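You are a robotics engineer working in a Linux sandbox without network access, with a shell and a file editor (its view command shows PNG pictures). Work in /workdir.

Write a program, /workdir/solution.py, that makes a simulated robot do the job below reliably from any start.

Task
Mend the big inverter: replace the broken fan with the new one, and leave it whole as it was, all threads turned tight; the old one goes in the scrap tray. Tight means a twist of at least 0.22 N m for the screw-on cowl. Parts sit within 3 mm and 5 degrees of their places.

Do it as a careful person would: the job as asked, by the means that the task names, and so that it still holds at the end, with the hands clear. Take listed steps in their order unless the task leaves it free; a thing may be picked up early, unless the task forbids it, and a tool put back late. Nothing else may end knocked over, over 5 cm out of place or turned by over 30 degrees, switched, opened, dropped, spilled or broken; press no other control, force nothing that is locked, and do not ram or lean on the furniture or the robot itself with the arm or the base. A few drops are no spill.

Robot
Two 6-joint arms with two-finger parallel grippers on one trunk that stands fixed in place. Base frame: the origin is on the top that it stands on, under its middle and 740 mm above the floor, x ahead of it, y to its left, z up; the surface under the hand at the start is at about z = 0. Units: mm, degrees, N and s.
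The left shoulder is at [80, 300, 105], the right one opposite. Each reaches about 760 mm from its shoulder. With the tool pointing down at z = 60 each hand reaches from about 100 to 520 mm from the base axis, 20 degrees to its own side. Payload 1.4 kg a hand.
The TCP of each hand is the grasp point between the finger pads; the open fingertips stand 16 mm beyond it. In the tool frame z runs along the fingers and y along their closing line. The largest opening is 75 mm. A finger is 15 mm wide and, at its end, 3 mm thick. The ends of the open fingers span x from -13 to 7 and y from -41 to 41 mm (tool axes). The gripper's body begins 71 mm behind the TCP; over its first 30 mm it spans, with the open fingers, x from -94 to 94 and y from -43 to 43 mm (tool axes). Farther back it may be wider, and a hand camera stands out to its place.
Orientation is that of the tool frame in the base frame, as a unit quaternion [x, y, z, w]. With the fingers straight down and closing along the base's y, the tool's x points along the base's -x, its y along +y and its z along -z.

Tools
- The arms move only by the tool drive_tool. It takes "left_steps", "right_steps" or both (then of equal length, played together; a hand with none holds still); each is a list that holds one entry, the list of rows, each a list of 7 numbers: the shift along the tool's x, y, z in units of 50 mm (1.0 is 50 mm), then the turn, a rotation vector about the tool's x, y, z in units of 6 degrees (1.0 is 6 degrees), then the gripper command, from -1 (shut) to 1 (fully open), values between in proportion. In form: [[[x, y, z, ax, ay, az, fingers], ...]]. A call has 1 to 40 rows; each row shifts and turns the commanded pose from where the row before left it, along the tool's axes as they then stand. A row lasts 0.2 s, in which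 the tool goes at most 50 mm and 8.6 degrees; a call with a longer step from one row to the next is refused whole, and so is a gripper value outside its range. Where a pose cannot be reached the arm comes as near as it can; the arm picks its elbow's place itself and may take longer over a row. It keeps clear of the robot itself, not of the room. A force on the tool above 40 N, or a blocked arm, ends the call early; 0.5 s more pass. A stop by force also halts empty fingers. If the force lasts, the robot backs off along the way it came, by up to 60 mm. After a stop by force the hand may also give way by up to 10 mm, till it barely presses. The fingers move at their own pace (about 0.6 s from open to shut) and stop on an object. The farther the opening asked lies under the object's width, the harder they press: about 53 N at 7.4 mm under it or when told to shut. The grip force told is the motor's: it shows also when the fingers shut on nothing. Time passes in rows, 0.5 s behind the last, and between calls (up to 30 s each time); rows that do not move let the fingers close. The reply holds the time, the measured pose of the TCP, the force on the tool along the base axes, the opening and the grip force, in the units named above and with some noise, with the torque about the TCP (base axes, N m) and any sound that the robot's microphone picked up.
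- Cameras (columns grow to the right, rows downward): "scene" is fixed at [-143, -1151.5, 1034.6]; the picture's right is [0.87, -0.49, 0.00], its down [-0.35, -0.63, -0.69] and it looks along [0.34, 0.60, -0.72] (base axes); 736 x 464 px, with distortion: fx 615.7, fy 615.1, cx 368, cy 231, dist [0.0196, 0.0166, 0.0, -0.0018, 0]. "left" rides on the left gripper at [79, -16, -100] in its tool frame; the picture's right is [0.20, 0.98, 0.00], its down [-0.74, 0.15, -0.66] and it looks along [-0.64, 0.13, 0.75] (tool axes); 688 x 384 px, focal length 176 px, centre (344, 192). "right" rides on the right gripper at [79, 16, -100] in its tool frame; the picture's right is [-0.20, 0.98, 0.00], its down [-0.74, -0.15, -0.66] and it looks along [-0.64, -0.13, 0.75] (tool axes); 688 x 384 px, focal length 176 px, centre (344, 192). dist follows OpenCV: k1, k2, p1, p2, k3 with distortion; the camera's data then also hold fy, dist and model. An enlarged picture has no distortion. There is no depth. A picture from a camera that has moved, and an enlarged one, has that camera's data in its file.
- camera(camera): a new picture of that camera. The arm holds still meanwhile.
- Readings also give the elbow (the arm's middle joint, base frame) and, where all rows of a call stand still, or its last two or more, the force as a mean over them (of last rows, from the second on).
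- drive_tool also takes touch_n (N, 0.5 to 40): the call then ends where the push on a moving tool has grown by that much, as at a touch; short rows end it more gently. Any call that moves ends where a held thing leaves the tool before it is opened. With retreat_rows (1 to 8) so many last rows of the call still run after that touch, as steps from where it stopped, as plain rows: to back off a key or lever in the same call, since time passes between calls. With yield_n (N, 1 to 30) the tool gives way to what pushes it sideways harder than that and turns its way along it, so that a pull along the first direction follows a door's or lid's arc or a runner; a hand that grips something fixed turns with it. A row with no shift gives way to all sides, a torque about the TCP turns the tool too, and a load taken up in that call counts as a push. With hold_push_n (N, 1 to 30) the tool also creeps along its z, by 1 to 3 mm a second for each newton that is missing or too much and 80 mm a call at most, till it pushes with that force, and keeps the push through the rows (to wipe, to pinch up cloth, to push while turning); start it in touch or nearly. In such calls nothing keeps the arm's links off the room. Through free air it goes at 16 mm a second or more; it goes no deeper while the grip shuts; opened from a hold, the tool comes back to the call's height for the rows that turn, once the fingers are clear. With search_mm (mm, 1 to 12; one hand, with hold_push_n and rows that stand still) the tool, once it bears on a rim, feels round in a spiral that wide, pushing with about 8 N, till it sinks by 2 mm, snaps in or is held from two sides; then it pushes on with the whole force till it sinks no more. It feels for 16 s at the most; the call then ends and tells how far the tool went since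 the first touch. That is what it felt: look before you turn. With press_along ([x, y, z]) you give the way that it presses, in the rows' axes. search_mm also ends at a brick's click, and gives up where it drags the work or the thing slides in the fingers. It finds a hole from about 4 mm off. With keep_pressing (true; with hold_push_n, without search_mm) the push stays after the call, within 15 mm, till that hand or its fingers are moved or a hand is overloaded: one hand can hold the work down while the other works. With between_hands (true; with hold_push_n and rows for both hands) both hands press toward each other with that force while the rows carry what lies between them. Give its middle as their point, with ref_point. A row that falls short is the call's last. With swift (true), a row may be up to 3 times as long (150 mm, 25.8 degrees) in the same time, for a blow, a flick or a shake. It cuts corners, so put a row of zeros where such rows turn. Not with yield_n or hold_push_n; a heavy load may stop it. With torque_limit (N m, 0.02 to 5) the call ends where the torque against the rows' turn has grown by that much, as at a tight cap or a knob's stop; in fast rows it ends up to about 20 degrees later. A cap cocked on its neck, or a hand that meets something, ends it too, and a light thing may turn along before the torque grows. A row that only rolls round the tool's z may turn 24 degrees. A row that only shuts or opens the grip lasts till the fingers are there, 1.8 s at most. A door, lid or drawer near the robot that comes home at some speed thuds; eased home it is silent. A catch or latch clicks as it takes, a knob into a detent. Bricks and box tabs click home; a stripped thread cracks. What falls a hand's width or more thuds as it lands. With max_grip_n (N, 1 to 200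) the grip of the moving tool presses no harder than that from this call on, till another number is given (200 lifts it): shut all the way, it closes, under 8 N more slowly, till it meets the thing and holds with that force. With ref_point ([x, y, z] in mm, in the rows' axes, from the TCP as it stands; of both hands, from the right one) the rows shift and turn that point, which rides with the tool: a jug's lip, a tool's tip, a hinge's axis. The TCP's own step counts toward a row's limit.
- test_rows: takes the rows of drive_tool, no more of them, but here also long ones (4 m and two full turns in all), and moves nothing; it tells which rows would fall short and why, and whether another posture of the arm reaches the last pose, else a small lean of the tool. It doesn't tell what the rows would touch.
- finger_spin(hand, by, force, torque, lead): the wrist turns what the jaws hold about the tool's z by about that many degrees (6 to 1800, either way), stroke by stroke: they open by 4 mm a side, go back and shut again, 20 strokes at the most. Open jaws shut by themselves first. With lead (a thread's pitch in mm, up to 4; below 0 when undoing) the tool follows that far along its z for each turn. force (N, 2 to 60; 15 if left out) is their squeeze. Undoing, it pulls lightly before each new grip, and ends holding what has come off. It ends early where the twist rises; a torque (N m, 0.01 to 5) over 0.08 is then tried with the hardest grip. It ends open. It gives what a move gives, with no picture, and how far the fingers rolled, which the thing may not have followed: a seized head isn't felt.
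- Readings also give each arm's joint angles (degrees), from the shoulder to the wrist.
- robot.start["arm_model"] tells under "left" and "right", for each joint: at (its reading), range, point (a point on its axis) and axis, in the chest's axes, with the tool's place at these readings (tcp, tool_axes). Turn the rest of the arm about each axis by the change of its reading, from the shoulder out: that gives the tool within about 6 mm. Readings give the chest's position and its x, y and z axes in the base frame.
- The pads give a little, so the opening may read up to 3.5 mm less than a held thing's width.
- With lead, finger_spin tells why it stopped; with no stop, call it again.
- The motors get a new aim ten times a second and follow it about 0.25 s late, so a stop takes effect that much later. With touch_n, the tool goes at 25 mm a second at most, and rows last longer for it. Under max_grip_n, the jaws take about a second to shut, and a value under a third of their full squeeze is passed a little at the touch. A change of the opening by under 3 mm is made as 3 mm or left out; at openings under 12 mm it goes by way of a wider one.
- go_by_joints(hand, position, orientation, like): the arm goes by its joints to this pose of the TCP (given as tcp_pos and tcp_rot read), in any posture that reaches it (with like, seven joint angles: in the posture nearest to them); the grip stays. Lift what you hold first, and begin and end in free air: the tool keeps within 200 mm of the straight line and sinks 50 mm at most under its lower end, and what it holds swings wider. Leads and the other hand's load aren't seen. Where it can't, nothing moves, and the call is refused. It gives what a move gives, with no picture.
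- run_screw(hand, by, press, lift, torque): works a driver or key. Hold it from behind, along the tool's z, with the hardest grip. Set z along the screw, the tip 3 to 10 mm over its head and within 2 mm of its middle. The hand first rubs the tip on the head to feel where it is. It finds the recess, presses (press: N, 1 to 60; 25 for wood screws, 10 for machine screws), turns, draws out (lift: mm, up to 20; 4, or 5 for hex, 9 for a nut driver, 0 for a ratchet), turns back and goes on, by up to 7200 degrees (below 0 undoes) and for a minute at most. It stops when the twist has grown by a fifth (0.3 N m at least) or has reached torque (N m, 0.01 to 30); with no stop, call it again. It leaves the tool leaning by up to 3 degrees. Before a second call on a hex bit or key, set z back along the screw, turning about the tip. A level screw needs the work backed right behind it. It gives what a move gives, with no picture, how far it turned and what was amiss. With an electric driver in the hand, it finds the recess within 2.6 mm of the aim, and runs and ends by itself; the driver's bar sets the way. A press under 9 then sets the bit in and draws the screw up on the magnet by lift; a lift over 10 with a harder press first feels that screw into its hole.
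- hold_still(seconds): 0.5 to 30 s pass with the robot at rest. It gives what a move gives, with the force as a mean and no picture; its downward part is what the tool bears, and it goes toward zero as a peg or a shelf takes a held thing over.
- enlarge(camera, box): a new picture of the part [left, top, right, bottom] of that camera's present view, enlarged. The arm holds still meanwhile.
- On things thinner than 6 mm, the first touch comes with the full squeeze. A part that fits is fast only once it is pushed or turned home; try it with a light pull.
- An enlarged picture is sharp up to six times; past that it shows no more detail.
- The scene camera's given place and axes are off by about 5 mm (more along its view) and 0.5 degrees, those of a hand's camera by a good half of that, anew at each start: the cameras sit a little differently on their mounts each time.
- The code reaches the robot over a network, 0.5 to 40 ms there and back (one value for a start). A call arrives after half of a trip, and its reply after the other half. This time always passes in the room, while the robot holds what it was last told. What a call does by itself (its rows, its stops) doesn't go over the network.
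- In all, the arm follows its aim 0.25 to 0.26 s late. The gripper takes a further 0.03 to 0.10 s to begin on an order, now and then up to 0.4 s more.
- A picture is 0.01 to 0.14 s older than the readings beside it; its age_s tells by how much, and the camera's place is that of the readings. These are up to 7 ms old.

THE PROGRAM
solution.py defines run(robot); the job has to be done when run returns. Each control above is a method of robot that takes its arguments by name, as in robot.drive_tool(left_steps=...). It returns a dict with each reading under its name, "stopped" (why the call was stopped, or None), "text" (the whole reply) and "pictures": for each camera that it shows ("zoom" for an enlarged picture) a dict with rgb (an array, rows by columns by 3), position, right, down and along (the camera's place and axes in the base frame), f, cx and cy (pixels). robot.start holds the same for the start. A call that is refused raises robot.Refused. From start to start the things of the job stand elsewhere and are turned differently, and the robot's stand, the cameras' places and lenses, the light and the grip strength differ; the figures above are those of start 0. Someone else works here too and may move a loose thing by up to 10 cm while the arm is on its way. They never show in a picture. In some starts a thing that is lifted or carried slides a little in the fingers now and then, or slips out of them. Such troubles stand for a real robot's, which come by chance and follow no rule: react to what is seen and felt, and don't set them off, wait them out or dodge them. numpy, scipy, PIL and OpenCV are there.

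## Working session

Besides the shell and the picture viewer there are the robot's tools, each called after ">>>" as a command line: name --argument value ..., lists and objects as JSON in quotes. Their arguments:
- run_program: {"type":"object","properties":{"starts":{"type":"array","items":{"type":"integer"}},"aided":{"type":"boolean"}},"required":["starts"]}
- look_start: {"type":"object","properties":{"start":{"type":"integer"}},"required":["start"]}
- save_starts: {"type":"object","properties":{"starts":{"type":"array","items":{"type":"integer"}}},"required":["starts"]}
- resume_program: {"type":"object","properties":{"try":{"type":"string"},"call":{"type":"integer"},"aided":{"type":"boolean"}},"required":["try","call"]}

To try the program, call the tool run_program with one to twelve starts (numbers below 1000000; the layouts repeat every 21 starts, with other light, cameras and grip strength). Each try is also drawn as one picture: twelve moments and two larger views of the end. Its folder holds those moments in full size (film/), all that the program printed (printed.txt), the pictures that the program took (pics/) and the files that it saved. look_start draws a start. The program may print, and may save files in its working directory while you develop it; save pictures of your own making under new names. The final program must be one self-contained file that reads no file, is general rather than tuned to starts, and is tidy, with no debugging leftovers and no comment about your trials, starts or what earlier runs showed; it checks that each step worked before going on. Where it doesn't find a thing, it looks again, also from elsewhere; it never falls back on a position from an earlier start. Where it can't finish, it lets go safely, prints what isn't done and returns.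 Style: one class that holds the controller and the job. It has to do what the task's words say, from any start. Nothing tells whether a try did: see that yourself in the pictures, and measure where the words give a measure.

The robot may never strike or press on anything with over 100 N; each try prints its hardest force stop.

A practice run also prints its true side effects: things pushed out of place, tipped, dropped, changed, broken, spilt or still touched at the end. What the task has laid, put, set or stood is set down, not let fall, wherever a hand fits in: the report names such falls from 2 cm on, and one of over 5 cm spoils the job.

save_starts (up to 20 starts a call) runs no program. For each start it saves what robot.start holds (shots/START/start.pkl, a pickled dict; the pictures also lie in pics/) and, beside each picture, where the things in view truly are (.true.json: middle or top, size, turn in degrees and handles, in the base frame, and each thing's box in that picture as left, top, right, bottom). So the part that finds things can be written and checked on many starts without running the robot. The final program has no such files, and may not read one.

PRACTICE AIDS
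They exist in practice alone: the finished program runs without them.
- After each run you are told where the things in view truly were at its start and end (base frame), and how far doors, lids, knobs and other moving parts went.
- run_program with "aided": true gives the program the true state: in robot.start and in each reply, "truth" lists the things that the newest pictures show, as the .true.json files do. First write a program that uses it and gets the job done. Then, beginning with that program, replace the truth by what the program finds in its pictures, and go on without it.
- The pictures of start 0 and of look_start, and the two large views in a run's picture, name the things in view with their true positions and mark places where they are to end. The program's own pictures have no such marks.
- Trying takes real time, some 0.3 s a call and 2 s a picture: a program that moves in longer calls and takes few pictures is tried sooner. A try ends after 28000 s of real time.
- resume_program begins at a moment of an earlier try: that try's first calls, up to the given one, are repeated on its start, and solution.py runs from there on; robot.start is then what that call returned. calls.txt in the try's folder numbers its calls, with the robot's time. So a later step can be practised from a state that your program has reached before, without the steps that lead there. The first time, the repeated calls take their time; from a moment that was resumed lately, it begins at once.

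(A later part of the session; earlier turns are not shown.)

```bash
cd /workdir; cat src/part3.py | sed -n 520,880p
```

```text
            for bearing in sorted(bearings, key=lambda bearing: abs(bearing - aim)):
                self.use(arm)
                if self.approach(arm, self.post(arm, bearing, 0 if arm is self.main else 230)):
                    yield arm
                    yield None

    def search(self, name, heights=(0,)):
        """Find a thing anew: with the cameras as they stand, then from other places."""
        last, was_fitted = self.poses.get(name), self.at_neck(name) is not None
        if name in self.fallen or not any(self.check_place(arm, name, place, last) for arm in self.lookouts(last)
                                          for place in self.likely_places(arm, name, heights, last)[:3]):
            if last is None or name == "tray" or "inverter" not in self.poses:
                raise RuntimeError(f"the {name} was not found")
            self.fallen.add(name)
            return self.search_fallen(name, last)
        if was_fitted and self.at_neck(name) is None and self.poses[name][2, 3] > 40:
            self.find_inverter(self.poses["inverter"], 110)

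    def search_fallen(self, name, last):
        neck, below, studied = self.poses["inverter"][:3, 3] + 80 * Z, middle_of(MODELS[name], last) * (1, 1, 0), []
        first = neck if length((below - neck)[:2]) < 45 else below + 88 * Z * self.on_inverter(below, 0)
        for arm in self.lookouts(last):
            places = [first, *self.likely_places(arm, name, (0, 88), last)]
            places.insert(5, neck)
            for place in [place for place in places if all(length(place - other) > 30 for other in studied)][:2]:
                studied.append(place)
                if self.study(name, place):
                    return self.note_if_upright(name)
        self.poses[name] = last
        raise RuntimeError(f"the {name} was not found")

    def note_if_upright(self, name):
        """A thing that has landed level on the bench, or a cowl back on its neck, counts as fallen no longer."""
        pose = np.linalg.inv(self.poses["inverter"]) @ self.poses[name]
        on_neck = name == "cowl" and length(pose[:2, 3]) < 6 and pose[2, 3] < 96
        if lean(pose) < 4 and (pose[2, 3] < 14 or on_neck):
            self.fallen.discard(name)

    def find_inverter(self, guess, half, turns=(0,)):
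        """Recognise the inverter from above a guessed place; what sits in it goes along if it has been moved."""
        arm, fitted = self.main, {name: self.at_neck(name) for name in self.poses}
        self.use(arm)
        for side in (0, 20, -20):
            self.travel(arm, self.post(arm, self.bearing(arm, guess) + side, self.distance(arm, guess) - 90))
            view = self.snapshot(arm)
            reddest = max((guess @ turn(angle * Z) for angle in turns), key=lambda pose: redness(view, placed(pose, LID)))
            pose = self.examine(arm, view, "inverter", reddest, AT_NECK, half, swing=30, enough=0.52)
            if pose is not None and redness(view, placed(pose, LID)) > 0.2:
                self.poses["inverter"] = pose
                self.poses.update({name: pose @ inside for name, inside in fitted.items() if inside is not None})
                return
        raise RuntimeError("the inverter was not found")

    def check_inverter(self, arm):
        """Measure the inverter from close by; failing that, make sure from above that it has not been moved."""
        if not self.look(arm, "inverter"):
            known, tool = self.poses["inverter"], self.tool(arm)
            self.find_inverter(known, 110)
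            if length(gap(known, self.poses["inverter"])) > 6:
                raise RuntimeError("the inverter was not where it had been")
            self.travel(arm, tool)

    def see_fingertips(self, arm):
        """Where the fingertips appear in the tool frame, by the camera's stated mount; None against a dark ground."""
        view = self.snapshot(arm, placed(self.tool(arm), grid((-30, 18), (-54, 54), (-10, 25))))
        view.pose = arm.mount
        tips, offsets = finger_shape(arm.opening, np.sign(arm.mount[1, 3])), grid(*[around(11, 1)] * 3)
        scores = match(view, slope_fields(view, 3), np.eye(4), tips, offsets)
        pose, share, _ = fit(view, shift(*offsets[scores.argmax()]), tips, (5, 5, 5, 0.3, 0.3, 0.3), reach=1)
        return placed(pose, 10 * Z[None])[0] if share > 0.65 else None

    def calibrate(self, arm, name):
        """Learn the arm's errors by viewing a thing that stands level at a known height from several sides."""
        model, sights, tips = MODELS[name], [], None
        self.poses[name][2, 3] *= self.poses[name][2, 3] > 20
        self.use(arm)
        self.set_fingers(arm, 75)
        for x, y, z, swing, tilt in ((-25, 0, 68, 0, 20), (0, 0, 42, 50, 20), (0, 0, 42, -50, 20), (-40, 45, 50, -15, 20),
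                                     (15, -30, 40, 10, 20), (0, 0, 45, 30, 28), (-20, 0, 55, -30, 15), (0, 20, 45, 60, 15)):
            known = self.poses[name]
            spot = upright(*known[:3, 3], self.bearing(arm, known)) @ upright(x, y, model.height + z, swing)
            if not self.approach(arm, spot @ turn(-tilt * Y) @ FLIP):
                continue
            if tips is None:
                tips = self.see_fingertips(arm)
            half = (40, 20, 14)[min(len(sights), 2)]
            view = self.snapshot(arm, surroundings(model, known, half))
            pose = self.examine(arm, view, name, known, LOOSE, half, around(half / 3, 7))
            if pose is not None:
                sights.append((view.joints, np.linalg.inv(view.pose) @ pose @ shift(0, 0, model.top)))
                misses = self.solve_errors(arm, name, sights, tips)
            if len(sights) >= 5 and tips is not None or not sights and swing:
                break
        if len(sights) < 3 or np.median(length(misses[:, :3])) > 2.5:
            arm.errors = np.zeros(15)
            self.search(name, (known[2, 3],))
            raise RuntimeError(f"the {name} was not seen well enough to calibrate the {arm.name} arm")
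        arm.calibrated = True

    def solve_errors(self, arm, name, sights, tips):
        model, known = MODELS[name], self.poses[name]
        joints, seen = (np.array(part) for part in zip(*sights))
        first = backward(arm.build, arm.first)
        noise = np.repeat((0.5, 0.25) if name == "cowl" else (0.8, 0.8), 3)

        def misses(values):
            mark = upright(*values[15:17], known[2, 3] + model.top, values[17])
            poses = self.true_tool(arm, joints, values) @ nudged(arm.mount, values[9:15]) @ seen
            steps = np.array([gap(mark, pose @ turn(model.likeness * round(
                wrapped(values[17] - heading(pose)) / model.likeness) * Z)) for pose in poses])
            return steps

        def residuals(values):
            scaled = (misses(values) / noise).ravel()
            drift = self.true_tool(arm, first, values)[0, :3, 3] - arm.first[:3, 3]
            parts = [scaled / (1 + scaled ** 2 / 6) ** 0.25, drift / 6, values[:6] / (0.7, 0.7, 0.7, 4, 4, 4),
                     values[9:12] / 5, values[12:15] / 0.3]
            if tips is not None:
                moved = nudged(arm.mount, values[9:15]) @ np.linalg.inv(arm.mount)
                parts.append((placed(moved, tips[None])[0] - 10 * Z) / 0.5)
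            return np.concatenate(parts)

        latest = self.true_tool(arm, joints[-1], arm.errors)[0] @ nudged(arm.mount, arm.errors[9:]) @ seen[-1]
        values = least_squares(residuals, np.r_[arm.errors, latest[:2, 3], heading(latest)]).x
        arm.errors = values[:15]
        self.poses[name] = upright(*values[15:17], known[2, 3], values[17])
        return misses(values)

    def find_fallen(self, arm):
        name, arm.load = arm.load, None
        self.poses[name] = frame(middle_of(MODELS[name], self.tool(arm) @ arm.held) * (1, 1, 0))
        self.fallen.add(name)
        self.set_fingers(arm, 75)
        self.rise(arm, max(190 - self.tool(arm)[2, 3], 15))
        self.search(name)
        raise RuntimeError(f"the {name} slipped out of the hand")

    def check_load(self, arm):
        """Measure how the thing sits in the hand."""
        model = MODELS[arm.load]
        view = self.snapshot(arm, surroundings(model, self.tool(arm) @ arm.held, 8))
        view.pose = nudged(arm.mount, arm.errors[9:])
        guesses = [shift(0, 0, 10) @ turn(angle * Y) @ shift(0, 0, -10) @ arm.held for angle in around(20, 4)]
        fingers = [(np.eye(4), finger, 1.5) for finger in finger_solids(arm.opening)]
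        pose = recognise(view, model, guesses, grid(around(12, 1.5), [0], around(18, 1.5)), IN_HAND, fingers, 0.68)
        arm.measured = pose is not None
        if arm.measured:
            arm.held = pose

    # Choosing grips and places

    def strain(self, arm, name, tools, margin):
        """A cost for each tool pose: infinite where it is barred, too low, or it or its lift is near a joint's end."""
        costs = np.full(tools.shape[:-2], np.inf)
        usable = hand_height(tools) > 2 * margin - 2
        for barred in arm.barred:
            usable &= abs((tools - barred) / (0.14, 0.14, 0.14, 30)).max((-1, -2)) > 1
        if usable.any():
            rise = 10 if name in self.fallen else MODELS[name].rise
            joints, lifted = (self.joints_for(arm, shift(0, 0, z) @ tools[usable]) for z in (0, rise))
            leeway = np.minimum(self.leeway(arm, joints), self.leeway(arm, lifted))
            effort = 0.1 * abs(joints[:, 5]) + 0.3 * abs(joints[:, 4] - 90) + 2 * np.maximum(10 - leeway, 0)
            costs[usable] = np.where(leeway > margin, effort, np.inf)
        return costs

    def crowding(self, pose, grip, obstacles, margin):
        """A cost for how near the hand comes to anything on its way to a grip on a thing at a pose."""
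        rooms = []
        for points in (HAND, finger_points(min(grip.width + 17, 75))):
            points = placed(pose, np.vstack([placed(grip.pose, points) + step * grip.away for step in (0, HOVER)]))
            rooms.append(min(self.clearance(points, obstacles), points[:, 2].min()))
        return 3 * max(6 - rooms[1], 0) if rooms[0] > margin and rooms[1] > 0 else np.inf

    def choose(self, arm, name, goals, margin, source, grips, accept=None):
        """The best of the grips on a thing at source (None: in the hand) and the index of a goal for it, or None."""
        obstacles = self.furniture(arm) + self.things(name)
        tools, costs = np.array([grip.pose for grip in grips]), np.array([grip.cost for grip in grips], float)
        if source is not None:
            costs += self.strain(arm, name, source @ tools, margin)
            for index in np.flatnonzero(np.isfinite(costs)):
                costs[index] += self.crowding(source, grips[index], obstacles, margin)
        usable, refused = np.flatnonzero(np.isfinite(costs)), set()
        if len(usable) == 0 or not goals:
            return None
        poses = stacked(goals)
        costs = costs[usable] + self.strain(arm, name, poses @ tools[usable], margin) + np.c_[[cost for _, cost in goals]]
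        for flat in np.argsort(costs, axis=None)[:3000]:
            goal, index = np.unravel_index(flat, costs.shape)
            if np.isinf(costs[goal, index]):
                break
            if goal not in refused and self.crowding(poses[goal, 0], grips[usable[index]], obstacles, margin) < np.inf:
                if accept is None or accept(poses[goal, 0]):
                    return grips[usable[index]], goal
                refused.add(goal)
        return None

    def free_spots(self, name, step=25):
        """Places on the bench, each with its cost, where a thing has room around it."""
        neck, radius = self.poses["inverter"][:3, 3], 1.25 * MODELS[name].radius
        spots = grid(np.arange(130, 481, step), neck[1] + around(450, step), [2])
        others = [pose[:3, 3] for other, pose in self.poses.items() if other not in (name, "inverter")]
        spare = self.clearance(spots[:, None], self.furniture(self.main) + self.things(name)) - radius
        spare = np.minimum(spare, np.min([length(spots[:, :2] - p[:2]) for p in others + self.avoided], axis=0) - 75 - radius / 2)
        away = length(spots[:, :2] - neck[:2])
        costs = 0.08 * away + 0.5 * np.maximum(45 - spare, 0)
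        usable = (spare > 8) & (self.main.side * (spots[:, 1] - neck[1]) < 280)
        return [(upright(*spot[:2], 0, yaw), cost) for spot, cost in zip(spots[usable], costs[usable])
                for yaw in range(0, 360, 30)]

    def spots_near(self, name, pose, step):
        return [(spot, cost + 0.05 * length(spot[:2, 3] - pose[:2, 3])) for spot, cost in self.free_spots(name, step)]

    def slanted_spots(self, name, attitudes, penalty):
        """Places for a thing that is tipped by an angle toward one of its sides; best with its high side to the arm."""
        spots = self.free_spots(name, 50)
        poses, costs, places = stacked(spots)[:, 0], np.array([cost for _, cost in spots]), []
        outward = (poses[:, :3, 3] - self.main.build.base)[:, :2]
        facing = (poses[:, :2, 0] * outward).sum(1) / length(outward)
        for angle, side in attitudes:
            awkward = 0.2 * abs(length(outward) - 360) + 25 * np.sign(angle - 89) * facing
            places += zip(poses @ tipped(MODELS[name], angle, side), costs + awkward + penalty + angle)
        return places

    def tipping_spots(self, name):
        """Where a thing that is held by its rim can be set on its far edge, to sink upright as the hand draws off."""
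        return self.slanted_spots(name, grid(TIPS, MODELS[name].form.sides), 100)

    def resting_spots(self, name):
        return self.slanted_spots(name, MODELS[name].form.rests, 200)

    def plan(self, name, goals):
        """The arm and grip that take a thing to one of the goals, or else to a spot on the bench on the way."""
        source, usual, fallen = self.poses[name], usual_grips(MODELS[name]), name in self.fallen
        grips = all_grips(MODELS[name]) if fallen else usual
        arms = sorted((arm for arm in self.arms if arm.calibrated or not fallen), key=lambda arm: self.distance(arm, source))
        finishers = [self.main] + [arm for arm in arms if arm is not self.main and name == "old fan"]
        spots = self.spots_near(name, source, 50 if fallen else 25)
        ways = [(finishers, goals, usual, None),
                (arms, spots, grips, lambda spot: any(self.choose(arm, name, goals, 9, spot, usual) for arm in finishers))]
        trials = [(margin, way) for margin in (7, 3) for way in ways]
        if fallen:
            resting, righting = self.resting_spots(name), righting_grips(MODELS[name])
            ways = [(arms, self.tipping_spots(name), righting, None),
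                    (arms, resting, grips, lambda spot: self.choose(self.main, name, [(spot, 0)], 9, spot, righting)),
                    (arms, spots + resting, grips, None)]
            trials += [(margin, way) for way in ways for margin in (7, 3)]
        for margin, (hands, places, choices, accept) in trials:
            for arm in hands:
                choice = self.choose(arm, name, places, margin, source, choices, accept)
                if choice:
                    return arm, choice[0], None if places is goals else places[choice[1]][0]
        self.widen_choice(name)
        raise RuntimeError(f"no grip on the {name} was within reach")

    def widen_choice(self, name):
        """Forget the barred poses, find the thing anew, and let the other arm learn its errors on a standing part."""
        for arm in self.arms:
            arm.barred.clear()
        self.search(name)
        for arm in self.arms:
            marks = [other for other in ("cowl", "filter", "new fan") if self.stands(other)
                     and max(self.distance(arm, self.poses[thing]) for thing in (name, other)) < 470]
            if marks and not arm.calibrated:
                self.calibrate(arm, marks[0])

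    def stands(self, name):
        """Whether a thing stands upright on the bench."""
        return name in self.poses and not self.holder(name) and name not in self.fallen and self.poses[name][2, 3] < 14

    # Taking and placing

    def clasp(self, arm, name, grip):
        """Shut the fingers on a thing and check its width."""
        self.set_fingers(arm, 0)
        if abs(arm.opening - grip.width) > 3:
            self.set_fingers(arm, grip.width + 24)
            raise RuntimeError(f"the fingers missed the {name}")
        meant, found = np.linalg.inv(grip.pose), np.linalg.inv(self.tool(arm)) @ self.poses[name]
        arm.grip, arm.held = grip, nudged(meant, gap(meant, found) * (1, 0, 1, 0, 1, 0))

    def let_go(self, arm, height):
        """Ease the push, open the fingers and draw them off the load, so steeply that it can't ride along on one."""
        self.drive(arm, arm.joints[None], 4)
        name, arm.load = arm.load, None
        pose = self.poses[name] = self.tool(arm) @ arm.held
        (self.fallen.add if lean(pose) > 30 else self.fallen.discard)(name)
        away = pose[:3, :3] @ arm.grip.away
        pitch = max(38 - np.degrees(np.arcsin(min(away[2], 1))), 0) * (lean(pose) < 60)
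        self.set_fingers(arm, arm.opening + 16 + 0.4 * pitch)
        if pitch:
            back = pitch * away * (1, 1, 0) / length(away[:2])
            spin = np.cross(back, Z)
            self.glide(arm, nudged(self.tool(arm), np.r_[1.4 * back, spin]))
            away = turn(spin)[:3, :3] @ away
        self.rise(arm, height, up=away)

    def confirm(self, arm, name):
        """Whether a thing lies about where its grip was planned. One just studied from above is trusted once."""
        known, trusted, self.studied = self.poses[name], self.studied == name and name in self.fallen, None
        seen = self.look(arm, name, 22)
        step = gap(known, self.poses[name])
        if seen and length(step[:3]) < 15 and length(step[3:]) < 10:
            return True
        if trusted:
            self.poses[name] = known
        elif not seen or name in self.fallen:
            self.search(name, (0, 55, 88) if name == "old fan" else (0, 88))
        return trusted

    def fetch(self, name, goals):
        """Pick a thing up with a grip that suits its goals; gives the spot on the way, if one is needed."""
        for _ in range(25):
            known = self.poses[name]
            arm, grip, stop = self.plan(name, goals())
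            self.use(arm)
            if not arm.calibrated:
                self.calibrate(arm, name)
                continue
            self.set_fingers(arm, grip.width + 17)
            if self.approach(arm, known @ grip.pose, HOVER * known[:3, :3] @ grip.away) and self.confirm(arm, name):
                break
        else:
            raise RuntimeError(f"the {name} was not where it had been seen")
        target, up = self.poses[name] @ grip.pose, self.poses[name][:3, :3] @ grip.away
        self.settle(arm, shift(*28 * up) @ target, 2.5, 2)
        if self.lower(arm, target, touch=9, step=6, up=up) > 5:
            self.rise(arm, 25, up=up)
            arm.barred.append(target)
            raise RuntimeError(f"the fingers were stopped short of the {name}")
        self.settle(arm, target, 1.5, 3)
        self.clasp(arm, name, grip)
        arm.load = name
        self.rise(arm, 12, 3)
        self.rise(arm, MODELS[name].rise - 8)
        self.check_load(arm)
        return stop

    def carry(self, arm, goals, height):
        """Take the load to a height above the best of the goals; gives that goal's index, or None if none suits."""
        grip = Record(**{**vars(arm.grip), "pose": np.linalg.inv(arm.held)})
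        for _ in range(25):
            choice = self.choose(arm, arm.load, goals, 2, None, [grip])
            if choice is None:
                break
            if self.approach(arm, goals[choice[1]][0] @ grip.pose, height * Z):
                self.check_load(arm)
                return choice[1]
        return None

    def deliver(self, arm, goals, height):
        index = self.carry(arm, goals, height)
        if index is None:
            self.set_down(arm)
            raise RuntimeError("the grip did not suit the goal")
        return index

    def put(self, arm, place):
        """Lower the load till it stands, let go, and see that it is there."""
        name = arm.load
        target = place @ np.linalg.inv(arm.held)
        self.settle(arm, shift(0, 0, self.tool(arm)[2, 3] - target[2, 3]) @ target, 3, 3)
```

```bash
cd /workdir; cat src/part3.py | sed -n 880,1200p
```

```text
        self.settle(arm, shift(0, 0, self.tool(arm)[2, 3] - target[2, 3]) @ target, 3, 3)
        if self.lower(arm, target, 20, step=6) > (15 if arm.measured else 25):
            self.avoided.append(place[:3, 3])
            self.rise(arm, 30)
            self.check_load(arm)
            raise RuntimeError(f"something is in the way of the {name}")
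        self.let_go(arm, 45)
        self.poses[name] = place
        if lean(place) < 50:
            self.fallen.discard(name)
            self.poses[name] = upright(*middle_of(MODELS[name], place)[:2], 0, heading(place))
        if not self.look(arm, name, 18):
            if lean(place) > 10:
                self.fallen.add(name)
            self.search(name)

    def set_down(self, arm, stop=None):
        """Set the load down on the bench: at the planned stop, else upright anywhere, else as the grip allows."""
        name = arm.load
        spots = [(stop, -99)] * (stop is not None) + self.spots_near(name, self.tool(arm), 25)
        spots += self.tipping_spots(name) + self.resting_spots(name) if name in self.fallen else []
        index = self.carry(arm, spots, LOOSE_HEIGHT + 8)
        if index is None:
            raise RuntimeError(f"no room to set the {name} down")
        self.put(arm, spots[index][0])

    def holder(self, name):
        return next((arm for arm in self.arms if arm.load == name), None)

    def take(self, name, goals):
        """Get a thing into a hand that can bring it to its goals, by way of the bench if need be."""
        for _ in range(6):
            stop = None if self.holder(name) else self.fetch(name, goals)
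            if stop is None:
                return self.holder(name)
            self.set_down(self.holder(name), stop)
        raise RuntimeError(f"the {name} could not be brought within reach")

    def set_aside(self, name):
        """See to it that a thing stands upright on the bench."""
        for _ in range(6):
            if self.stands(name):
                return
            stop = None if self.holder(name) else self.fetch(name, lambda: self.free_spots(name))
            self.set_down(self.holder(name), stop)
        raise RuntimeError(f"the {name} could not be set aside")

    def at_neck(self, name):
        """A thing's pose in the inverter's frame, if it sits over the neck."""
        if name not in self.poses or "inverter" not in self.poses or self.holder(name) or name in self.fallen:
            return None
        pose = np.linalg.inv(self.poses["inverter"]) @ self.poses[name]
        return pose if length(pose[:2, 3]) < 15 and pose[2, 3] > 40 else None

    def seats(self, name, yaws):
        return [(self.poses["inverter"] @ upright(0, 0, MODELS[name].rest, yaw), cost) for yaw, cost in yaws]

    def insert(self, name, yaws):
        """Bring a thing over the neck, line it up by sight and lower it to where it comes to rest."""
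        model = MODELS[name]
        arm = self.take(name, lambda: self.seats(name, yaws))
        yaw = yaws[self.deliver(arm, self.seats(name, yaws), model.seat + model.rise - model.rest + 2)]

        def target():
            return self.seats(name, [yaw])[0][0] @ np.linalg.inv(arm.held)

        for attempt in range(7):
            self.check_inverter(arm)
            aside = upright(0, 0, 0, 72 * attempt)[:3, 0] * (1.1 if attempt > 1 else 0)
            above = model.entry - model.rest
            self.settle(arm, shift(*aside[:2], above + 18) @ target(), 1.5, 3)
            if self.lower(arm, shift(*aside) @ target(), 5) < 3.5:
                return arm
            self.glide(arm, shift(0, 0, above + 18) @ target(), 4)
            self.check_load(arm)
        self.set_down(arm)
        raise RuntimeError(f"the {name} did not go in")

    # The cowl's thread

    def grip_cowl(self, way):
        """Grip the cowl's bar, by its sides or its ends, at the start of a stroke; way 1 undoes, -1 tightens."""
        arm, model = self.main, MODELS["cowl"]
        known = self.poses["cowl"]
        swing = way * (heading(known) - self.bearing(arm, known))
        yaw = way * ((swing + 55) % 90 - 55 - swing)
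        grip = handle_grip(model, 90 * round(yaw / 90), STROKE_TILT)
        target = shift(0, 0, 2) @ known @ grip.pose
        self.set_fingers(arm, 75)
        if length(gap(self.tool(arm), target)[:3]) < 15:
            self.glide(arm, shift(0, 0, target[2, 3] + 1 - self.tool(arm)[2, 3]) @ self.tool(arm), 3)
            self.drive(arm, np.linspace(backward(arm.build, arm.command)[0], self.joints_for(arm, target)[0], 14)[1:])
            self.settle(arm, target, 2.5, 2)
        else:
            self.travel(arm, shift(0, 0, 30) @ target)
        if not self.look(arm, "cowl") or length(gap(known, self.poses["cowl"])[3:]) > 20:
            self.rise(arm, 40)
            self.search("cowl", (88,))
            raise RuntimeError("the cowl was not where it had been")
        target = self.poses["cowl"] @ grip.pose
        if self.tool(arm)[2, 3] > target[2, 3] + 10:
            self.lower(arm, target, touch=9, step=6)
        self.settle(arm, target, 1.2, 3)
        self.clasp(arm, "cowl", grip)

    def twist(self, angle, step=6.0, **options):
        """Turn the gripped cowl along its thread; gives the reply."""
        arm = self.main
        before, start = self.tool(arm) @ arm.held, self.true_tool(arm, backward(arm.build, arm.command) - arm.lag, arm.errors)[0]
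        axis = frame(self.poses["cowl"][:3, 3])
        angles = np.linspace(0, angle, int(abs(angle) / step) + 2)[1:]
        tools = np.array([axis @ upright(0, 0, PITCH * a / 360, a) @ np.linalg.inv(axis) @ start for a in angles])
        reply = self.drive(arm, self.joints_for(arm, tools), **options)
        done = wrapped(heading(self.tool(arm) @ arm.held) - heading(before))
        self.turned += done
        self.poses["cowl"] = axis @ upright(0, 0, PITCH * done / 360, heading(self.tool(arm) @ arm.held))
        return reply

    def stroke_left(self, way):
        """The angle from the hand's present turn to the end of a stroke."""
        return wrapped(self.bearing(self.main, self.poses["cowl"]) + way * 46 - heading(self.tool(self.main) @ FLIP))

    def lifts_off(self):
        """Try the gripped cowl with a light pull, and take it up if it is free."""
        arm, tool = self.main, self.tool(self.main)
        if self.glide(arm, shift(0, 0, 14) @ tool, 2, touch_n=9)["stopped"] or self.tool(arm)[2, 3] < tool[2, 3] + 7:
            self.settle(arm, tool, 1.5, 1)
            return False
        arm.load = "cowl"
        self.rise(arm, 28)
        self.check_load(arm)
        return True

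    def unscrew(self):
        """Undo the cowl by quarter turns until it lifts off. Once it is loose, no twist may drag the inverter round."""
        for count in range(20):
            self.grip_cowl(1)
            if count == 0 and self.turned > FREE_TURN and self.lifts_off():
                return
            self.twist(self.stroke_left(1), **({"torque_limit": 0.9} if self.turned > FREE_TURN else {}))
            if self.turned > FREE_TURN and self.lifts_off():
                return
            self.set_fingers(self.main, 75)
        raise RuntimeError("the cowl did not come off")

    def screw_on(self):
        """Do the cowl up by quarter turns, pressing lightly, till the twist rises, and then tighten it."""
        arm, idle = self.main, []
        for _ in range(18):
            if arm.fingers > -1:
                self.grip_cowl(-1)
            down = (self.tool(arm)[:3, :3].T @ -Z).tolist()
            if not idle:
                self.press(arm, 6)
            reply = self.twist(self.stroke_left(-1), 5, torque_limit=0.3, hold_push_n=5, press_along=down)
            idle.append(arm.torque)
            self.press(arm, 1, 4)
            if (reply["stopped"] or idle[-1] > np.median(idle) + 0.25) and self.tighten(min(np.median(idle), 0.3)):
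                self.set_fingers(arm, 75)
                self.rise(arm, 30)
                return True
            self.set_fingers(arm, 75)
        return False

    def tighten(self, idle):
        """Turn on in small steps till the twist is well over that of free turning; False if the cowl goes along."""
        for _ in range(12):
            self.twist(-2, rests=3)
            if self.main.torque > idle + TWIST:
                return True
        return False

    # The job

    def survey(self):
        for arm in self.arms:
            if arm.reading[2, 3] < 200:
                self.rise(arm, 215 - arm.reading[2, 3], 15)
        for arm in self.arms:
            self.park(arm)
        self.search("cowl", (MODELS["cowl"].seat,))
        cowl = self.poses["cowl"] = upright(*self.poses["cowl"][:2, 3], MODELS["cowl"].seat, heading(self.poses["cowl"]))
        arm = self.main = min(self.arms, key=lambda arm: self.distance(arm, cowl))
        self.calibrate(arm, "cowl")
        self.find_inverter(upright(*self.poses["cowl"][:2, 3], 0, 0), 2, range(0, 360, 5))
        for name in ("tray", "new fan"):
            self.search(name)

    def remove_cowl(self):
        if self.at_neck("cowl") is not None:
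            self.unscrew()
        self.set_aside("cowl")

    def remove_filter(self):
        if self.filter_yaw is None:
            self.filter_yaw = heading(self.inspect("filter"))
        self.set_aside("filter")

    def inspect(self, name):
        """Look at the inverter and at a thing that should sit in it; gives that thing's pose in the inverter."""
        arm, model = self.main, MODELS[name]
        seat = self.poses["inverter"] @ shift(0, 0, model.seat)
        self.poses.setdefault(name, seat)
        self.use(arm)
        for swing in (0, 40, -40):
            self.travel(arm, upright(*seat[:2, 3], max(model.seat + model.height + 38, 150), self.bearing(arm, seat) + swing)
                        @ turn(-12 * Y) @ FLIP)
            if name != "cowl":
                self.check_inverter(arm)
            if self.look(arm, name):
                return np.linalg.inv(self.poses["inverter"]) @ self.poses[name]
        raise RuntimeError(f"the {name} was not seen in the inverter")

    def tray_places(self):
        return [(self.poses["tray"] @ upright(x, y, 4, yaw), np.hypot(x, y) + 0.2 * abs(wrapped(yaw, 90)))
                for x, y, yaw in grid((-7, 0, 7), (-7, 0, 7), range(0, 360, 15))]

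    def scrap_old_fan(self):
        if "old fan" not in self.poses:
            self.inspect("old fan")
        if self.holder("old fan") or not self.in_tray():
            arm = self.take("old fan", self.tray_places)
            for _ in range(3):
                known, index = self.poses["tray"], self.deliver(arm, self.tray_places(), 45)
                if not self.look(arm, "tray", 20):
                    self.search("tray")
                elif length(gap(known, self.poses["tray"])[:3]) < 15:
                    self.put(arm, self.tray_places()[index][0])
                    break
        if self.holder("old fan") or not self.in_tray():
            raise RuntimeError("the old fan is not in the tray")

    def in_tray(self):
        middle = middle_of(MODELS["old fan"], np.linalg.inv(self.poses["tray"]) @ self.poses["old fan"])
        return (abs(middle) < (50, 40, 38)).all()

    def seated(self, name):
        pose = self.inspect(name)
        return length(pose[:2, 3]) < 5 and abs(pose[2, 3] - MODELS[name].seat) < 3 and lean(pose) < 3

    def fit_new_fan(self):
        self.snapped = False
        arm = self.insert("new fan", [(0, 0), (180, 0)])
        for force in (12, 18, 24, 30):
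            if not self.snapped:
                self.glide(arm, shift(0, 0, -14) @ self.tool(arm), 1.5, touch_n=force)
        if not self.snapped:
            self.rise(arm, 50)
            raise RuntimeError("the new fan did not snap in")
        self.let_go(arm, 40)

    def fit_filter(self):
        arm = self.insert("filter", [(self.filter_yaw + yaw, 30 * (yaw != 0)) for yaw in range(0, 360, 60)])
        self.let_go(arm, 30)
        if not self.seated("filter"):
            raise RuntimeError("the filter does not sit in its place")

    def fit_cowl(self):
        if self.at_neck("cowl") is None:
            arm = self.insert("cowl", [(yaw, 0) for yaw in range(0, 360, 15)])
            self.poses["cowl"], arm.load = self.tool(arm) @ arm.held, None
            self.fallen.discard("cowl")
        if not (self.screw_on() and self.seated("cowl")):
            self.turned = FREE_TURN
            self.unscrew()
            raise RuntimeError("the cowl did not run down its thread")

    def attempt(self, step, tries=10):
        for left in range(tries)[::-1]:
            try:
                return step()
            except RuntimeError as setback:
                print(f"Setback: {setback}.")
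                for arm in self.arms:
                    if arm.load is None and arm.fingers == -1:
                        self.set_fingers(arm, arm.opening + 16)
                if not left:
                    raise

    def unload(self, arm):
        """Set the load down in a free place; failing that, lower it where it is till it bears on something."""
        try:
            self.attempt(lambda: arm.load and self.set_down(arm), 3)
        except RuntimeError:
            if arm.load:
                self.lower(arm, shift(0, 0, 20 - self.tool(arm)[2, 3]) @ self.tool(arm), step=6)
                self.let_go(arm, 45)

    def withdraw(self):
        """Set down whatever is held and take the hands clear."""
        for arm in self.arms:
            try:
                if arm.load:
                    self.unload(arm)
                self.attempt(lambda: self.park(arm), 2)
            except RuntimeError as setback:
                print(f"The {arm.name} hand stays where it is: {setback}.")

    def run(self):
        steps = [("find the parts", self.survey), ("take the cowl off", self.remove_cowl),
                 ("take the filter out", self.remove_filter), ("scrap the old fan", self.scrap_old_fan),
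                 ("fit the new fan", self.fit_new_fan), ("put the filter back", self.fit_filter),
                 ("screw the cowl on tight", self.fit_cowl)]
        try:
            while steps:
                self.attempt(steps[0][1])
                print(f"Done: {steps.pop(0)[0]}.")
        except Exception as trouble:
            print(f"Not done ({trouble}): " + ", ".join(title for title, _ in steps) + ".")
        self.withdraw()


def run(robot):
    Mender(robot).run()
```

```bash
cd /workdir; cat dev/b2.sh; cat dev/brief.sh; ls runs/052_start116 | head -20; dev/b2.sh 052_start116 360 510 150 | head -70
```

```text
#!/bin/sh
/workdir/dev/brief.sh $1 $2 $3 | grep -v -e '\] lower' -e 'check_load' -e '\] = [-0-9.]*$' -e 'STOP row' -e '\] look' -e '\] plan' -e '\] fetch' -e set_down -e '\] = <' -e TRUTH -e '\] travel' | sed "s/('slid' array//" | cut -c1-${4:-150}
#!/bin/sh
# brief.sh run from to [all]
f=$(ls -d /workdir/runs/$1)/log.txt
awk -F'[][]' -v a=$2 -v b=$3 '$2>=a && $2<=b' $f | if [ -z "$4" ]; then grep -v -e '^\[[0-9]*\] *d[0-9].*o [0-9.]* *$' -e '^\[[0-9]*\] *= \(True\|False\|\.\)$'; else cat; fi | sed 's/  */ /g; s/\.0\b//g; s/, / /g' | cut -c1-190
calls.txt
film
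film.png
log.txt
pics
printed.txt
solution.py
state0.pkl
state264.pkl
state342.pkl
state42.pkl
state501.pkl
state695.pkl
state763.pkl
state833.pkl
state836.pkl
v1.pkl
v10.pkl
v100.pkl
v101.pkl
[362] clasp left old fan grip(w36 c13 phi30)
[364] d5 <401 271.3 108.8 y-0.1 l30.5> e [ 1.1 0.2 -4.2 -0. 0.1 0. ] F [-0.4 -0.7 -3.2] Tz -0.02 o 35.1 ['heard: pop']
[366] v51 old fan OK <409.5 271.2 103.2 y-89.1 l1.5> 0.89 62 ([-0.1 0.1 0.  -0.4 -0.7 -0.7])) truth ([408 275] 101 -89 0)
[366] approach left <397.4 -146.9 48.7 y-58.4 l29.5> [ 0. 0. 45.]
[368] INJECT old fan 0.45
[369] d13 <470.8 74.5 178 y-28.8 l34.3> e [ 66.5 -196.6 21.6 -0.4 -3.3 -28.7] F [-6.5 3.3 -3.8] Tz 0.04 o 75.1 ['heard: thud']
[369] find_fallen left
[371] search old fan
[372] study old fan [477. 71.7 0. ]
[372] approach left <477 71.7 113 y-28.7 l12>
[377] t52 old fan OK [460.7 117. 22.2] lean 1 axis [-0. -0. 1.] truth ([461 123 21] 0)
[377] v53 old fan OK <461.7 117.4 0.7 y68.9 l1.3> 0.80 86 truth ([461 123] 0 -110 0)
[377] PRINT Setback: the old fan slipped out of the hand.
[377] = (left grip(w36 c7 phi10) <455 94.7 0 y60 l0>)
[378] approach left <459.2 117.6 46 y-21.3 l10.9> [-0.6 -0.3 32. ]
[383] v54 old fan OK <460.2 116.5 3.3 y69 l0.5> 0.78 83 truth ([461 123] 0 -110 0)
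[388] clasp left old fan grip(w36 c7 phi10)
[392] v55 old fan OK <468.2 113.3 54.4 y69.1 l2.2> 0.86 74 ([-0.1 0.1 1.5 -0.  -0.1 0.2])) truth ([467 120] 51 -110 2)
[392] approach left <454.4 95 47.5 y-29.8 l10> [ 0. 0. 72.]
[397] v56 old fan OK <455.3 97.2 71.7 y59.6 l0.4> 0.88 75 ([ 0.1 -0.  -0.2 0.  0.1 0.2])) truth ([456 103] 68 -120 1)
[397] put left <455 94.7 0 y60 l0>
[415] v57 old fan OK <455.4 92.5 2.5 y59.9 l0.5> 0.77 83 truth ([457 100] 0 -119 0)
[415] = (right grip(w12 c7 phi30) None)
[418] calibrate right old fan
[419] approach right <437.7 74.9 109 y44.8 l20>
[427] v58 old fan OK <465.9 116.4 3.7 y64.7 l2.7> 0.82 85 truth ([457 100] 0 -119 0)
[427] errors [-0. 0. 0.1 2.4 -0.5 0.2 10.2 -1.5 0.2 -0.5 0. -1.1 -0. 0. 0. ] tips None rms [0 0 0.03 0.11 0.13 0] <463.7 106.2 0 y64.7 l0>
[427] approach right <463.7 106.2 83 y95.2 l20>
[436] v59 old fan OK <463.5 112.7 2.6 y64.5 l1> 0.78 81 truth ([457 100] 0 -119 0)
[436] errors [ 0. 0.1 0.1 2.4 0.4 2.4 10.2 -0.6 0.9 3.9 4.6 -2.9 -0.1 0. -0. ] tips None rms [0.08 0.08 0.51 0.16 0.11 0.05] <458.8 106 0 y62.4 l0>
[436] approach right <458.8 106 83 y-4.5 l20>
[442] v60 old fan OK <460.3 104.9 0.5 y62.3 l0.4> 0.76 79 truth ([457 100] 0 -119 0)
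[442] errors [ 0. 0.2 0.2 2.1 0.8 3.3 9. -0.1 1.2 4.8 3.3 -3.7 -0. 0. -0. ] tips None rms [0.08 0.13 0.41 0.16 0.09 0.04] <459.6 105.2 0 y61.4 l0>
[442] approach right <399.5 108.3 91 y30.4 l20>
[448] v61 old fan OK <460.3 105.9 2.2 y61.1 l0.5> 0.81 76 truth ([457 100] 0 -119 0)
[448] errors [-0. 0.2 0.2 2. 0.6 3.5 9.1 -0.9 2.1 5. 3.3 -2.6 0. 0.1 -0. ] tips None rms [0.2 0.19 0.91 0.32 0.18 0.12] <459.3 105.2 0 y61.2 l0>
[448] approach right <491.2 94.8 81 y55.4 l20>
[457] v62 old fan OK <458.7 103.8 -3.4 y61 l0.5> 0.83 87 truth ([457 100] 0 -119 0)
[457] errors [ 0. 0. -0. 2.5 0.7 4. 10.4 -0.9 -3.9 3.6 2.8 -6.3 0.1 0.1 0. ] tips [-3.9 -2.7 16.2] rms [0.43 0.44 1.6 0.31 0.35 0.13] <459.5 103.1 0 y
[457] = (right grip(w12 c7 phi30) None)
[458] approach right <457.1 98.7 44.2 y60.6 l30> [ 0. 0. 32.]
[465] v63 old fan OK <458.9 103.1 1.7 y60.6 l0.4> 0.82 86 truth ([457 100] 0 -119 0)
[474] clasp right old fan grip(w12 c7 phi30)
[478] v64 old fan OK <457.4 105 54.2 y61.2 l0.4> 0.84 76 ([-0.3 -0.  0.4 0.6 0.1 -0.3])) truth ([455 102] 54 -119 0)
[478] approach right <401.8 -157.4 45.4 y17.1 l29.8> [ 0. 0. 45.]
[484] v65 old fan OK <411.2 -156.1 47.5 y17.8 l0.4> 0.83 75 ([-0.3 -0.1 0.3 -0.1 -0.4 -0.4])) truth ([408 -158] 48 -163 1)
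[485] v66 tray OK <415.4 -148.3 -1.8 y-72.6 l0.4> 1.00 53 truth ([414 -150] 0 -72 0)
[485] put right <415.5 -148.3 2.2 y17.4 l0.4>
[501] v67 old fan OK <416.4 -146.9 3 y17.3 l0.2> 0.81 85 truth ([415 -149] 4 -162 0)
[501] PRINT Done: scrap the old fan.
[501] STEP fit_new_fan real 1704s
[501] insert new fan ((0 0) (180 0))
[501] = (left grip(w36 c11 phi0) <230 219.7 0 y60 l0>)
[505] approach left <187 197.3 45.5 y-42.5 l0> [ 0. 0. 32.]
[506] test left hand would fall short: row 28 (row 28: the arm would meet the robot's body; short by 13 mm and 0 degrees; another posture of the arm r
[506] = (left grip(w12 c1 phi10) <230 219.7 0 y-30 l0>)
[507] approach left <185.8 196 45.3 y47.5 l10> [ 0. 0. 32.]
```

```bash
cd /workdir; cat src/inject3.py; cat src/tail.py; sed -n 1,140p src/part1.py
```

```text
# ---- development: open the fingers somewhere on the way across, to exercise the recovery
_follow, _rows, _carry = Mender.follow, Mender.rows_for, Mender.carry
_S.cut = None; _S.legs = set(); _S.step = None
def _f(m, arm, up, across, down):
    if not hasattr(_S, 'rng'): _S.rng = np.random.default_rng(int(abs(np.sum(m.robot.start['pictures']['scene']['position'])) * 100))
    key = (arm.load, _S.step)
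    if arm.load and key not in _S.legs and len(across) > 3:
        _S.legs.add(key)
        if _S.rng.random() < CHANCE[arm.load]:
            if abs(up[-1] - up[0]).max() > 0.4: m.drive(arm, up[1:])
            rows, _ = m.rows_for(arm, across, 30, 7); u = _S.rng.uniform(0.1, 0.85); k = int(u * len(rows)); rows = rows[:k + 2][:40]
            for r in rows[k:]: r[6] = 1.0
            name = arm.load; _log('INJECT', name, round(u, 2)); builtins.print('inject', name, _S.step)
            m.call('drive_tool', **{f'{arm.name}_steps': [rows]}); arm.command = arm.reading
            m.find_fallen(arm)
    return _follow(m, arm, up, across, down)
Mender.follow = _f
CHANCE = {'cowl': 0.7, 'filter': 0.7, 'old fan': 0.5, 'new fan': 0.5}
_att = Mender.attempt
def _a2(m, step, tries=10):
    _S.step = step.__name__; return _att(m, step, tries)
Mender.attempt = _a2
def _quick(m):
    m.let_go(m.insert("cowl", [(yaw, 0) for yaw in range(0, 360, 15)]), 30)
_quick.__name__ = 'fit_cowl'
Mender.fit_cowl = _quick


# ---- development logging (not part of the final program)
import pickle, builtins, time, traceback
np.set_printoptions(precision=1, suppress=True, linewidth=200)
_LOG = open('log.txt', 'w', buffering=1); _S = Record(n=0, depth=0, v=0, truth={}, me=None, t0=time.time(), fits=[])
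def _log(*a): builtins.print(f'[{_S.n}]' + ' ' * _S.depth, *a, file=_LOG)
def print(*a):
    _log('PRINT', *a)
    if a[0].startswith('Not done'): _log(traceback.format_exc()[-900:])
    if not a[0].startswith('Done'): builtins.print(*a); _log('  TRUTH', [(n, t['centre'][:2], t['foot_top_z'][0], t['yaw'], t['tilt']) for n, t in _S.truth.items() if 'foot_top_z' in t and n != 'leaflet'])
def _fmt(x):
    if isinstance(x, np.ndarray) and x.shape == (4, 4):
        f = x if x[2, 2] > 0 else x @ FLIP
        return f'<{x[0,3]:.1f} {x[1,3]:.1f} {x[2,3]:.1f} y{heading(f):.1f} l{lean(f):.1f}>'
    if isinstance(x, Record): return getattr(x, 'name', None) or (f'grip(w{x.width} c{x.cost:.0f} phi{180 - lean(x.pose):.0f})' if hasattr(x, 'width') else 'R')
    if isinstance(x, np.ndarray) and x.shape == (3,): return str(x)
    if isinstance(x, float): return f'{x:.2f}'
    if isinstance(x, (tuple, list)) and len(x) < 7: return '(' + ' '.join(map(_fmt, x)) + ')'
    if isinstance(x, (str, int, bool, np.bool_)) or x is None: return str(x)
    return '.'
def _trace(name):
    f = getattr(Mender, name)
    def g(self, *a, **k):
        _S.me = self; _log(name, *map(_fmt, a)); _S.depth += 1
        try: r = f(self, *a, **k)
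        finally: _S.depth -= 1
        if r is not None: _log(' =', _fmt(r))
        return r
    setattr(Mender, name, g)
for _n in 'travel approach lower look check_place study search calibrate check_load plan clasp fetch put set_down insert grip_cowl twist tighten inspect find_inverter find_fallen'.split(): _trace(_n)
_call = Mender.call
def _c(self, control, **k):
    if time.time() - _S.t0 > 2600: _log('PRINT Not done: dev time limit'); raise SystemExit
    r = _call(self, control, **k); _S.n += 1
    for t in r.get('truth', []): _S.truth[t['name']] = t
    if control == 'test_rows' and 'fall short' in r['text']: _log('   test', r['text'][:260].replace('\n', ' '))
    if control == 'drive_tool':
        arm = self.arms[0 if 'left_steps' in k else 1]; h = arm.name
        extra = [l for l in r['text'].split('\n') if not l.startswith(('left', 'right', 'chest', 'time', 'truth', 'stopped in')) or 'short' in l or 'reach' in l]
        _log(f"   d{len(k[h + '_steps'][0])}", _fmt(self.tool(arm)), 'e', gap(arm.command, arm.reading), 'F', r[h + '_force'], 'Tz', arm.torque, 'o', arm.opening, 'STOP ' + r['stopped'][11:17] + r['stopped'][30:70] if r['stopped'] else '', extra or '')
    return r
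Mender.call = _c
_fit = fit
def fit(view, pose, edges, spread, bodies=(), reach=3.0):
    r = _fit(view, pose, edges, spread, bodies, reach); _S.fits.append(r); return r
_rec = recognise
def recognise(view, model, guesses, offsets, spread, bodies=(), *k):
    name = next(n for n, m in MODELS.items() if m.edges is model.edges); _S.v += 1; _S.fits = []
    r = _rec(view, model, guesses, offsets, spread, bodies, *k); p, share, count = max(_S.fits[1::2], key=lambda f: f[1] * f[2] / (f[2] + 6))
    if r is not None and spread is not IN_HAND: p = along_bar(view, p, model, bodies)
    T = _S.me.tool(_S.me.holder(name)) if spread is IN_HAND else np.eye(4)
    tn = {'cowl': 'screw-on cowl', 'filter': 'dust filter', 'old fan': 'broken fan', 'tray': 'scrap tray', 'inverter': 'big inverter'}.get(name, name); t = _S.truth.get(tn)
    _log(f'   v{_S.v}', name, 'OK' if r is not None else 'FAIL', _fmt(T @ p), f'{share:.2f} {count}', ('slid', gap(_S.me.holder(name).held, p)) if spread is IN_HAND else '', 'truth', t and (t['centre'][:2], t['foot_top_z'][0], t['yaw'], t['tilt']))
    v = Record(**{**vars(view), 'rgb': cv2.imencode('.jpg', view.rgb.astype(np.uint8), [cv2.IMWRITE_JPEG_QUALITY, 97])[1]})
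    pickle.dump((name, v, guesses, offsets, spread, bodies, r, p, t and {**t, 'T': T}), open(f'v{_S.v}.pkl', 'wb'))
    return r
_tum = recognise_tumbled
def recognise_tumbled(view, model, guess, bodies):
    name = next(n for n, m in MODELS.items() if m is model); _S.v += 1; r = _tum(view, model, guess, bodies); _S.fits = []
    tn = {'cowl': 'screw-on cowl', 'filter': 'dust filter', 'old fan': 'broken fan'}.get(name, name); t = _S.truth.get(tn)
    _log(f'   t{_S.v}', name, 'FAIL' if r is None else f'OK {r[:3, 3] + r[:3, 2] * model.height / 2} lean {lean(r):.0f} axis {r[:3, 2]}', 'truth', t and (t['centre'], t['tilt']))
    v = Record(**{**vars(view), 'rgb': cv2.imencode('.jpg', view.rgb.astype(np.uint8), [cv2.IMWRITE_JPEG_QUALITY, 97])[1]})
    pickle.dump((name, v, guess, None, None, bodies, r, guess if r is None else r, t), open(f'v{_S.v}.pkl', 'wb'))
    return r
_solve = Mender.solve_errors
def _s(self, arm, name, sights, tips):
    r = _solve(self, arm, name, sights, tips); _log('   errors', arm.errors, 'tips', tips, 'rms', np.sqrt((r ** 2).mean(0)).round(2).tolist(), _fmt(self.poses[name])); return r
Mender.solve_errors = _s
_attempt = Mender.attempt
def _a(self, step, tries=10):
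    pickle.dump({k: v for k, v in vars(self).items() if k != 'robot'}, open(f'state{_S.n}.pkl', 'wb')); _log('STEP', step.__name__, f'real {time.time() - _S.t0:.0f}s')
    return _attempt(self, step, tries)
Mender.attempt = _a
"""Mend the big inverter: cowl off, filter out, change the fan, filter in, cowl on tight.

Lengths are in mm and angles in degrees. A pose is a 4 x 4 matrix. The frame of a thing lies in
the middle of its underside, x along its grip bar; that of the inverter lies under its neck.
"""
from types import SimpleNamespace as Record

import cv2
import numpy as np
from numpy.lib.stride_tricks import sliding_window_view
from scipy.ndimage import gaussian_filter1d, maximum_filter
from scipy.optimize import least_squares
from scipy.spatial import ConvexHull
from scipy.spatial.distance import cdist
from scipy.spatial.transform import Rotation

X, Y, Z = np.eye(3)
ZERO = np.zeros(3)


def frame(position=(0, 0, 0), axes=np.eye(3)):
    pose = np.eye(4)
    pose[:3, :3], pose[:3, 3] = axes, position
    return pose


def shift(x, y, z):
    return frame((x, y, z))


def turn(vector):
    return frame(axes=Rotation.from_rotvec(vector, degrees=True).as_matrix())


def upright(x, y, z, yaw):
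    return shift(x, y, z) @ turn(yaw * Z)


def nudged(pose, step):
    """The pose shifted by step[:3] and turned about its own origin by step[3:]."""
    return frame(pose[:3, 3] + step[:3], turn(step[3:])[:3, :3] @ pose[:3, :3])


def gap(start, end):
    """The step that nudges one pose to another."""
    spin = Rotation.from_matrix(end[:3, :3] @ start[:3, :3].T).as_rotvec(degrees=True)
    return np.r_[end[:3, 3] - start[:3, 3], spin]


def placed(pose, points):
    """Points of a frame, or of each in a stack of frames, in the frame that the pose is given in."""
    return points @ np.swapaxes(pose[..., :3, :3], -1, -2) + pose[..., None, :3, 3]


def heading(pose):
    return np.degrees(np.arctan2(pose[1, 0], pose[0, 0]))


def lean(pose):
    return np.degrees(np.arccos(np.clip(pose[2, 2], -1, 1)))


def wrapped(angle, period=360):
    return (angle + period / 2) % period - period / 2


def length(vectors):
    return np.linalg.norm(vectors, axis=-1)


def grid(*ranges):
    return np.stack(np.meshgrid(*ranges, indexing="ij"), -1).reshape(-1, len(ranges)).astype(float)


def around(half, step):
    return step * np.arange(-round(half / step), round(half / step) + 1)


def solid(corners):
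    """A convex body, as its corners and the planes of its faces."""
    corners = np.array(corners, float)
    return Record(corners=corners, planes=np.unique(ConvexHull(corners).equations.round(5), axis=0))


def block(xs, ys, zs):
    return solid(grid(xs, ys, zs))


def drum(radii, zs, angles=range(0, 360, 20), middle=(0, 0)):
    radius, angle, z = grid(radii, np.radians(angles), zs).T
    return solid(np.c_[middle[0] + radius * np.cos(angle), middle[1] + radius * np.sin(angle), z])


def wall(inner, outer, zs):
    return [drum((inner, outer), zs, (angle, angle + 15, angle + 30)) for angle in range(0, 360, 30)]


def edge(start, end, lighter, faces=(Z, Z), count=1):
    """Samples of an edge: point, direction, way to its lighter side, two normals that must face the camera."""
    start, end = np.array(start, float), np.array(end, float)
    return np.array([[start + (end - start) * (i + 0.5) / count, (end - start) / length(end - start), lighter, *faces]
                     for i in range(count)])


def tinted(tint, *edges):
    """Edges with a sixth row: the weights of red, green and blue by which one side is lighter (0: either)."""
    edges = np.vstack(edges)
    return np.concatenate([edges, np.tile(tint, (len(edges), 1, 1))], axis=1)


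def spun(count, *edges):
    """Edges repeated evenly round z."""
    return np.vstack([np.vstack(edges) @ turn(360 * i / count * Z)[:3, :3].T for i in range(count)])


def circle(radius, z, lighter, face=Z, count=48):
    return spun(count, edge((radius, -1, z), (radius, 1, z), lighter, (face, face)))


def outline(half_x, half_y, z, outward, facing=0, step=4, corner=2):
    """A rectangle, lighter outside (outward 1) or inside (-1), of walls that face the camera (1) or not (-1)."""
    return spun(2, *[edge(out * side - along * (half - corner) + z * Z, out * side + along * (half - corner) + z * Z,
                          outward * out, (facing * out if facing else Z, Z), round(2 * (half - corner) / step))
                     for out, side, along, half in ((X, half_x, Y, half_y), (Y, half_y, X, half_x))])


def silhouette(half, height, outward):
    """The outline of a square box against what lies behind it."""
    uprights = [edge((half, side * half, 2), (half, side * half, height - 2), outward * side * Y, (X, -side * Y), 7)
                for side in (1, -1)]
    return np.vstack([outline(half, half, height, outward, -1), outline(half, half, 0, outward, 1), spun(4, *uprights)])


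def stripes(count, inner, outer, half_width, z, samples):
    return spun(count, *[edge((inner, side * half_width, z), (outer, side * half_width, z), -side * Y, count=samples)
                         for side in (1, -1)])


def box_lines(half_x, half_y, low, high, step=1):
    """The twelve edges of a box, each as its own set of samples."""
```

```bash
cd /workdir; cat runs/052_start116/printed.txt | cut -c1-200; grep -n "INJECT\|thud\|PRINT" runs/052_start116/log.txt | cut -c1-170; dev/b2.sh 052_start116 784 836 150 | head -50
```

```text
inject cowl remove_cowl
Setback: the cowl slipped out of the hand.
inject filter remove_filter
Setback: the filter slipped out of the hand.
inject old fan scrap_old_fan
Setback: the old fan slipped out of the hand.
inject new fan fit_new_fan
Setback: the new fan slipped out of the hand.
Setback: the new fan slipped out of the hand.
inject cowl fit_cowl
Setback: the cowl slipped out of the hand.
64:[42] PRINT Done: find the parts.
214:[131]   INJECT cowl 0.72
254:[153] PRINT Setback: the cowl slipped out of the hand.
418:[264] PRINT Done: take the cowl off.
462:[288]   INJECT filter 0.18
487:[301] PRINT Setback: the filter slipped out of the hand.
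549:[342] PRINT Done: take the filter out.
594:[368]  INJECT old fan 0.45
595:[369]     d13 <470.8 74.5 178.0 y-28.8 l34.3> e [  66.5 -196.6   21.6   -0.4   -3.3  -28.7] F [-6.5, 3.3, -3.8] Tz 0.04 o 75.1  ['heard: thud']
611:[377] PRINT Setback: the old fan slipped out of the hand.
784:[501] PRINT Done: scrap the old fan.
840:[532]   INJECT new fan 0.47
897:[564] PRINT Setback: the new fan slipped out of the hand.
1045:[647] PRINT Setback: the new fan slipped out of the hand.
1113:[695] PRINT Done: fit the new fan.
1218:[763] PRINT Done: put the filter back.
1251:[783]   INJECT cowl 0.23
1252:[784]      d5 <375.2 135.6 193.7 y-14.7 l20.5> e [33.3 60.4 -2.1  0.4 -0.   9.1] F [-2.1, 1.0, -3.5] Tz 0.06 o 75.1  ['heard: thud']
1274:[795] PRINT Setback: the cowl slipped out of the hand.
1332:[833] PRINT Done: screw the cowl on tight.
[784] d5 <375.2 135.6 193.7 y-14.7 l20.5> e [33.3 60.4 -2.1 0.4 -0. 9.1] F [-2.1 1 -3.5] Tz 0.06 o 75.1 ['heard: thud']
[784] find_fallen left
[786] search cowl
[787] study cowl [378.9 134.4 0. ]
[787] approach left <378.9 134.4 155 y-27.4 l12>
[791] t102 cowl FAIL truth ([363 102 32] 0)
[791] approach left <378.9 134.4 155 y22.6 l12>
[795] t103 cowl OK [361.4 96.6 32.8] lean 0 axis [0. 0. 1.] truth ([363 102 32] 0)
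[795] v104 cowl OK <361.1 96.2 1.6 y-19.2 l0.5> 0.83 128 truth ([363 102] 0 162 0)
[795] PRINT Setback: the cowl slipped out of the hand.
[795] insert cowl .
[795] = (left grip(w14 c3 phi20) None)
[796] approach left <358 97.9 66.5 y-19 l20.1> [ 0.1 0.3 32. ]
[801] v105 cowl OK <361.6 95.4 1.8 y-19.2 l0.7> 0.89 130 truth ([363 102] 0 162 0)
[807] clasp left cowl grip(w14 c3 phi20)
[811] v106 cowl OK <365.2 91.9 33.3 y-19.4 l1> 0.80 103 ([ 2.3 0.  5.4 -0.  -0.  0.2])) truth ([366 98] 30 161 0)
[811] approach left <401 272.3 163.5 y-14.2 l20.2> [ 0. 0. 38.]
[816] v107 cowl OK <407.7 270.4 128.8 y-14.4 l1.4> 0.90 115 ([ 0.9 -0.  3.9 -0.  -0.4 -0. ])) truth ([406 276] 128 166 1)
[817] v108 inverter OK <404.6 270 -0.1 y-89.6 l0.2> 0.96 48 truth ([402 321] 0 -89 0)
[830] = left
[833] PRINT Done: screw the cowl on tight.
[833] STEP <lambda> real 2422s
[836] STEP <lambda> real 2425s
```

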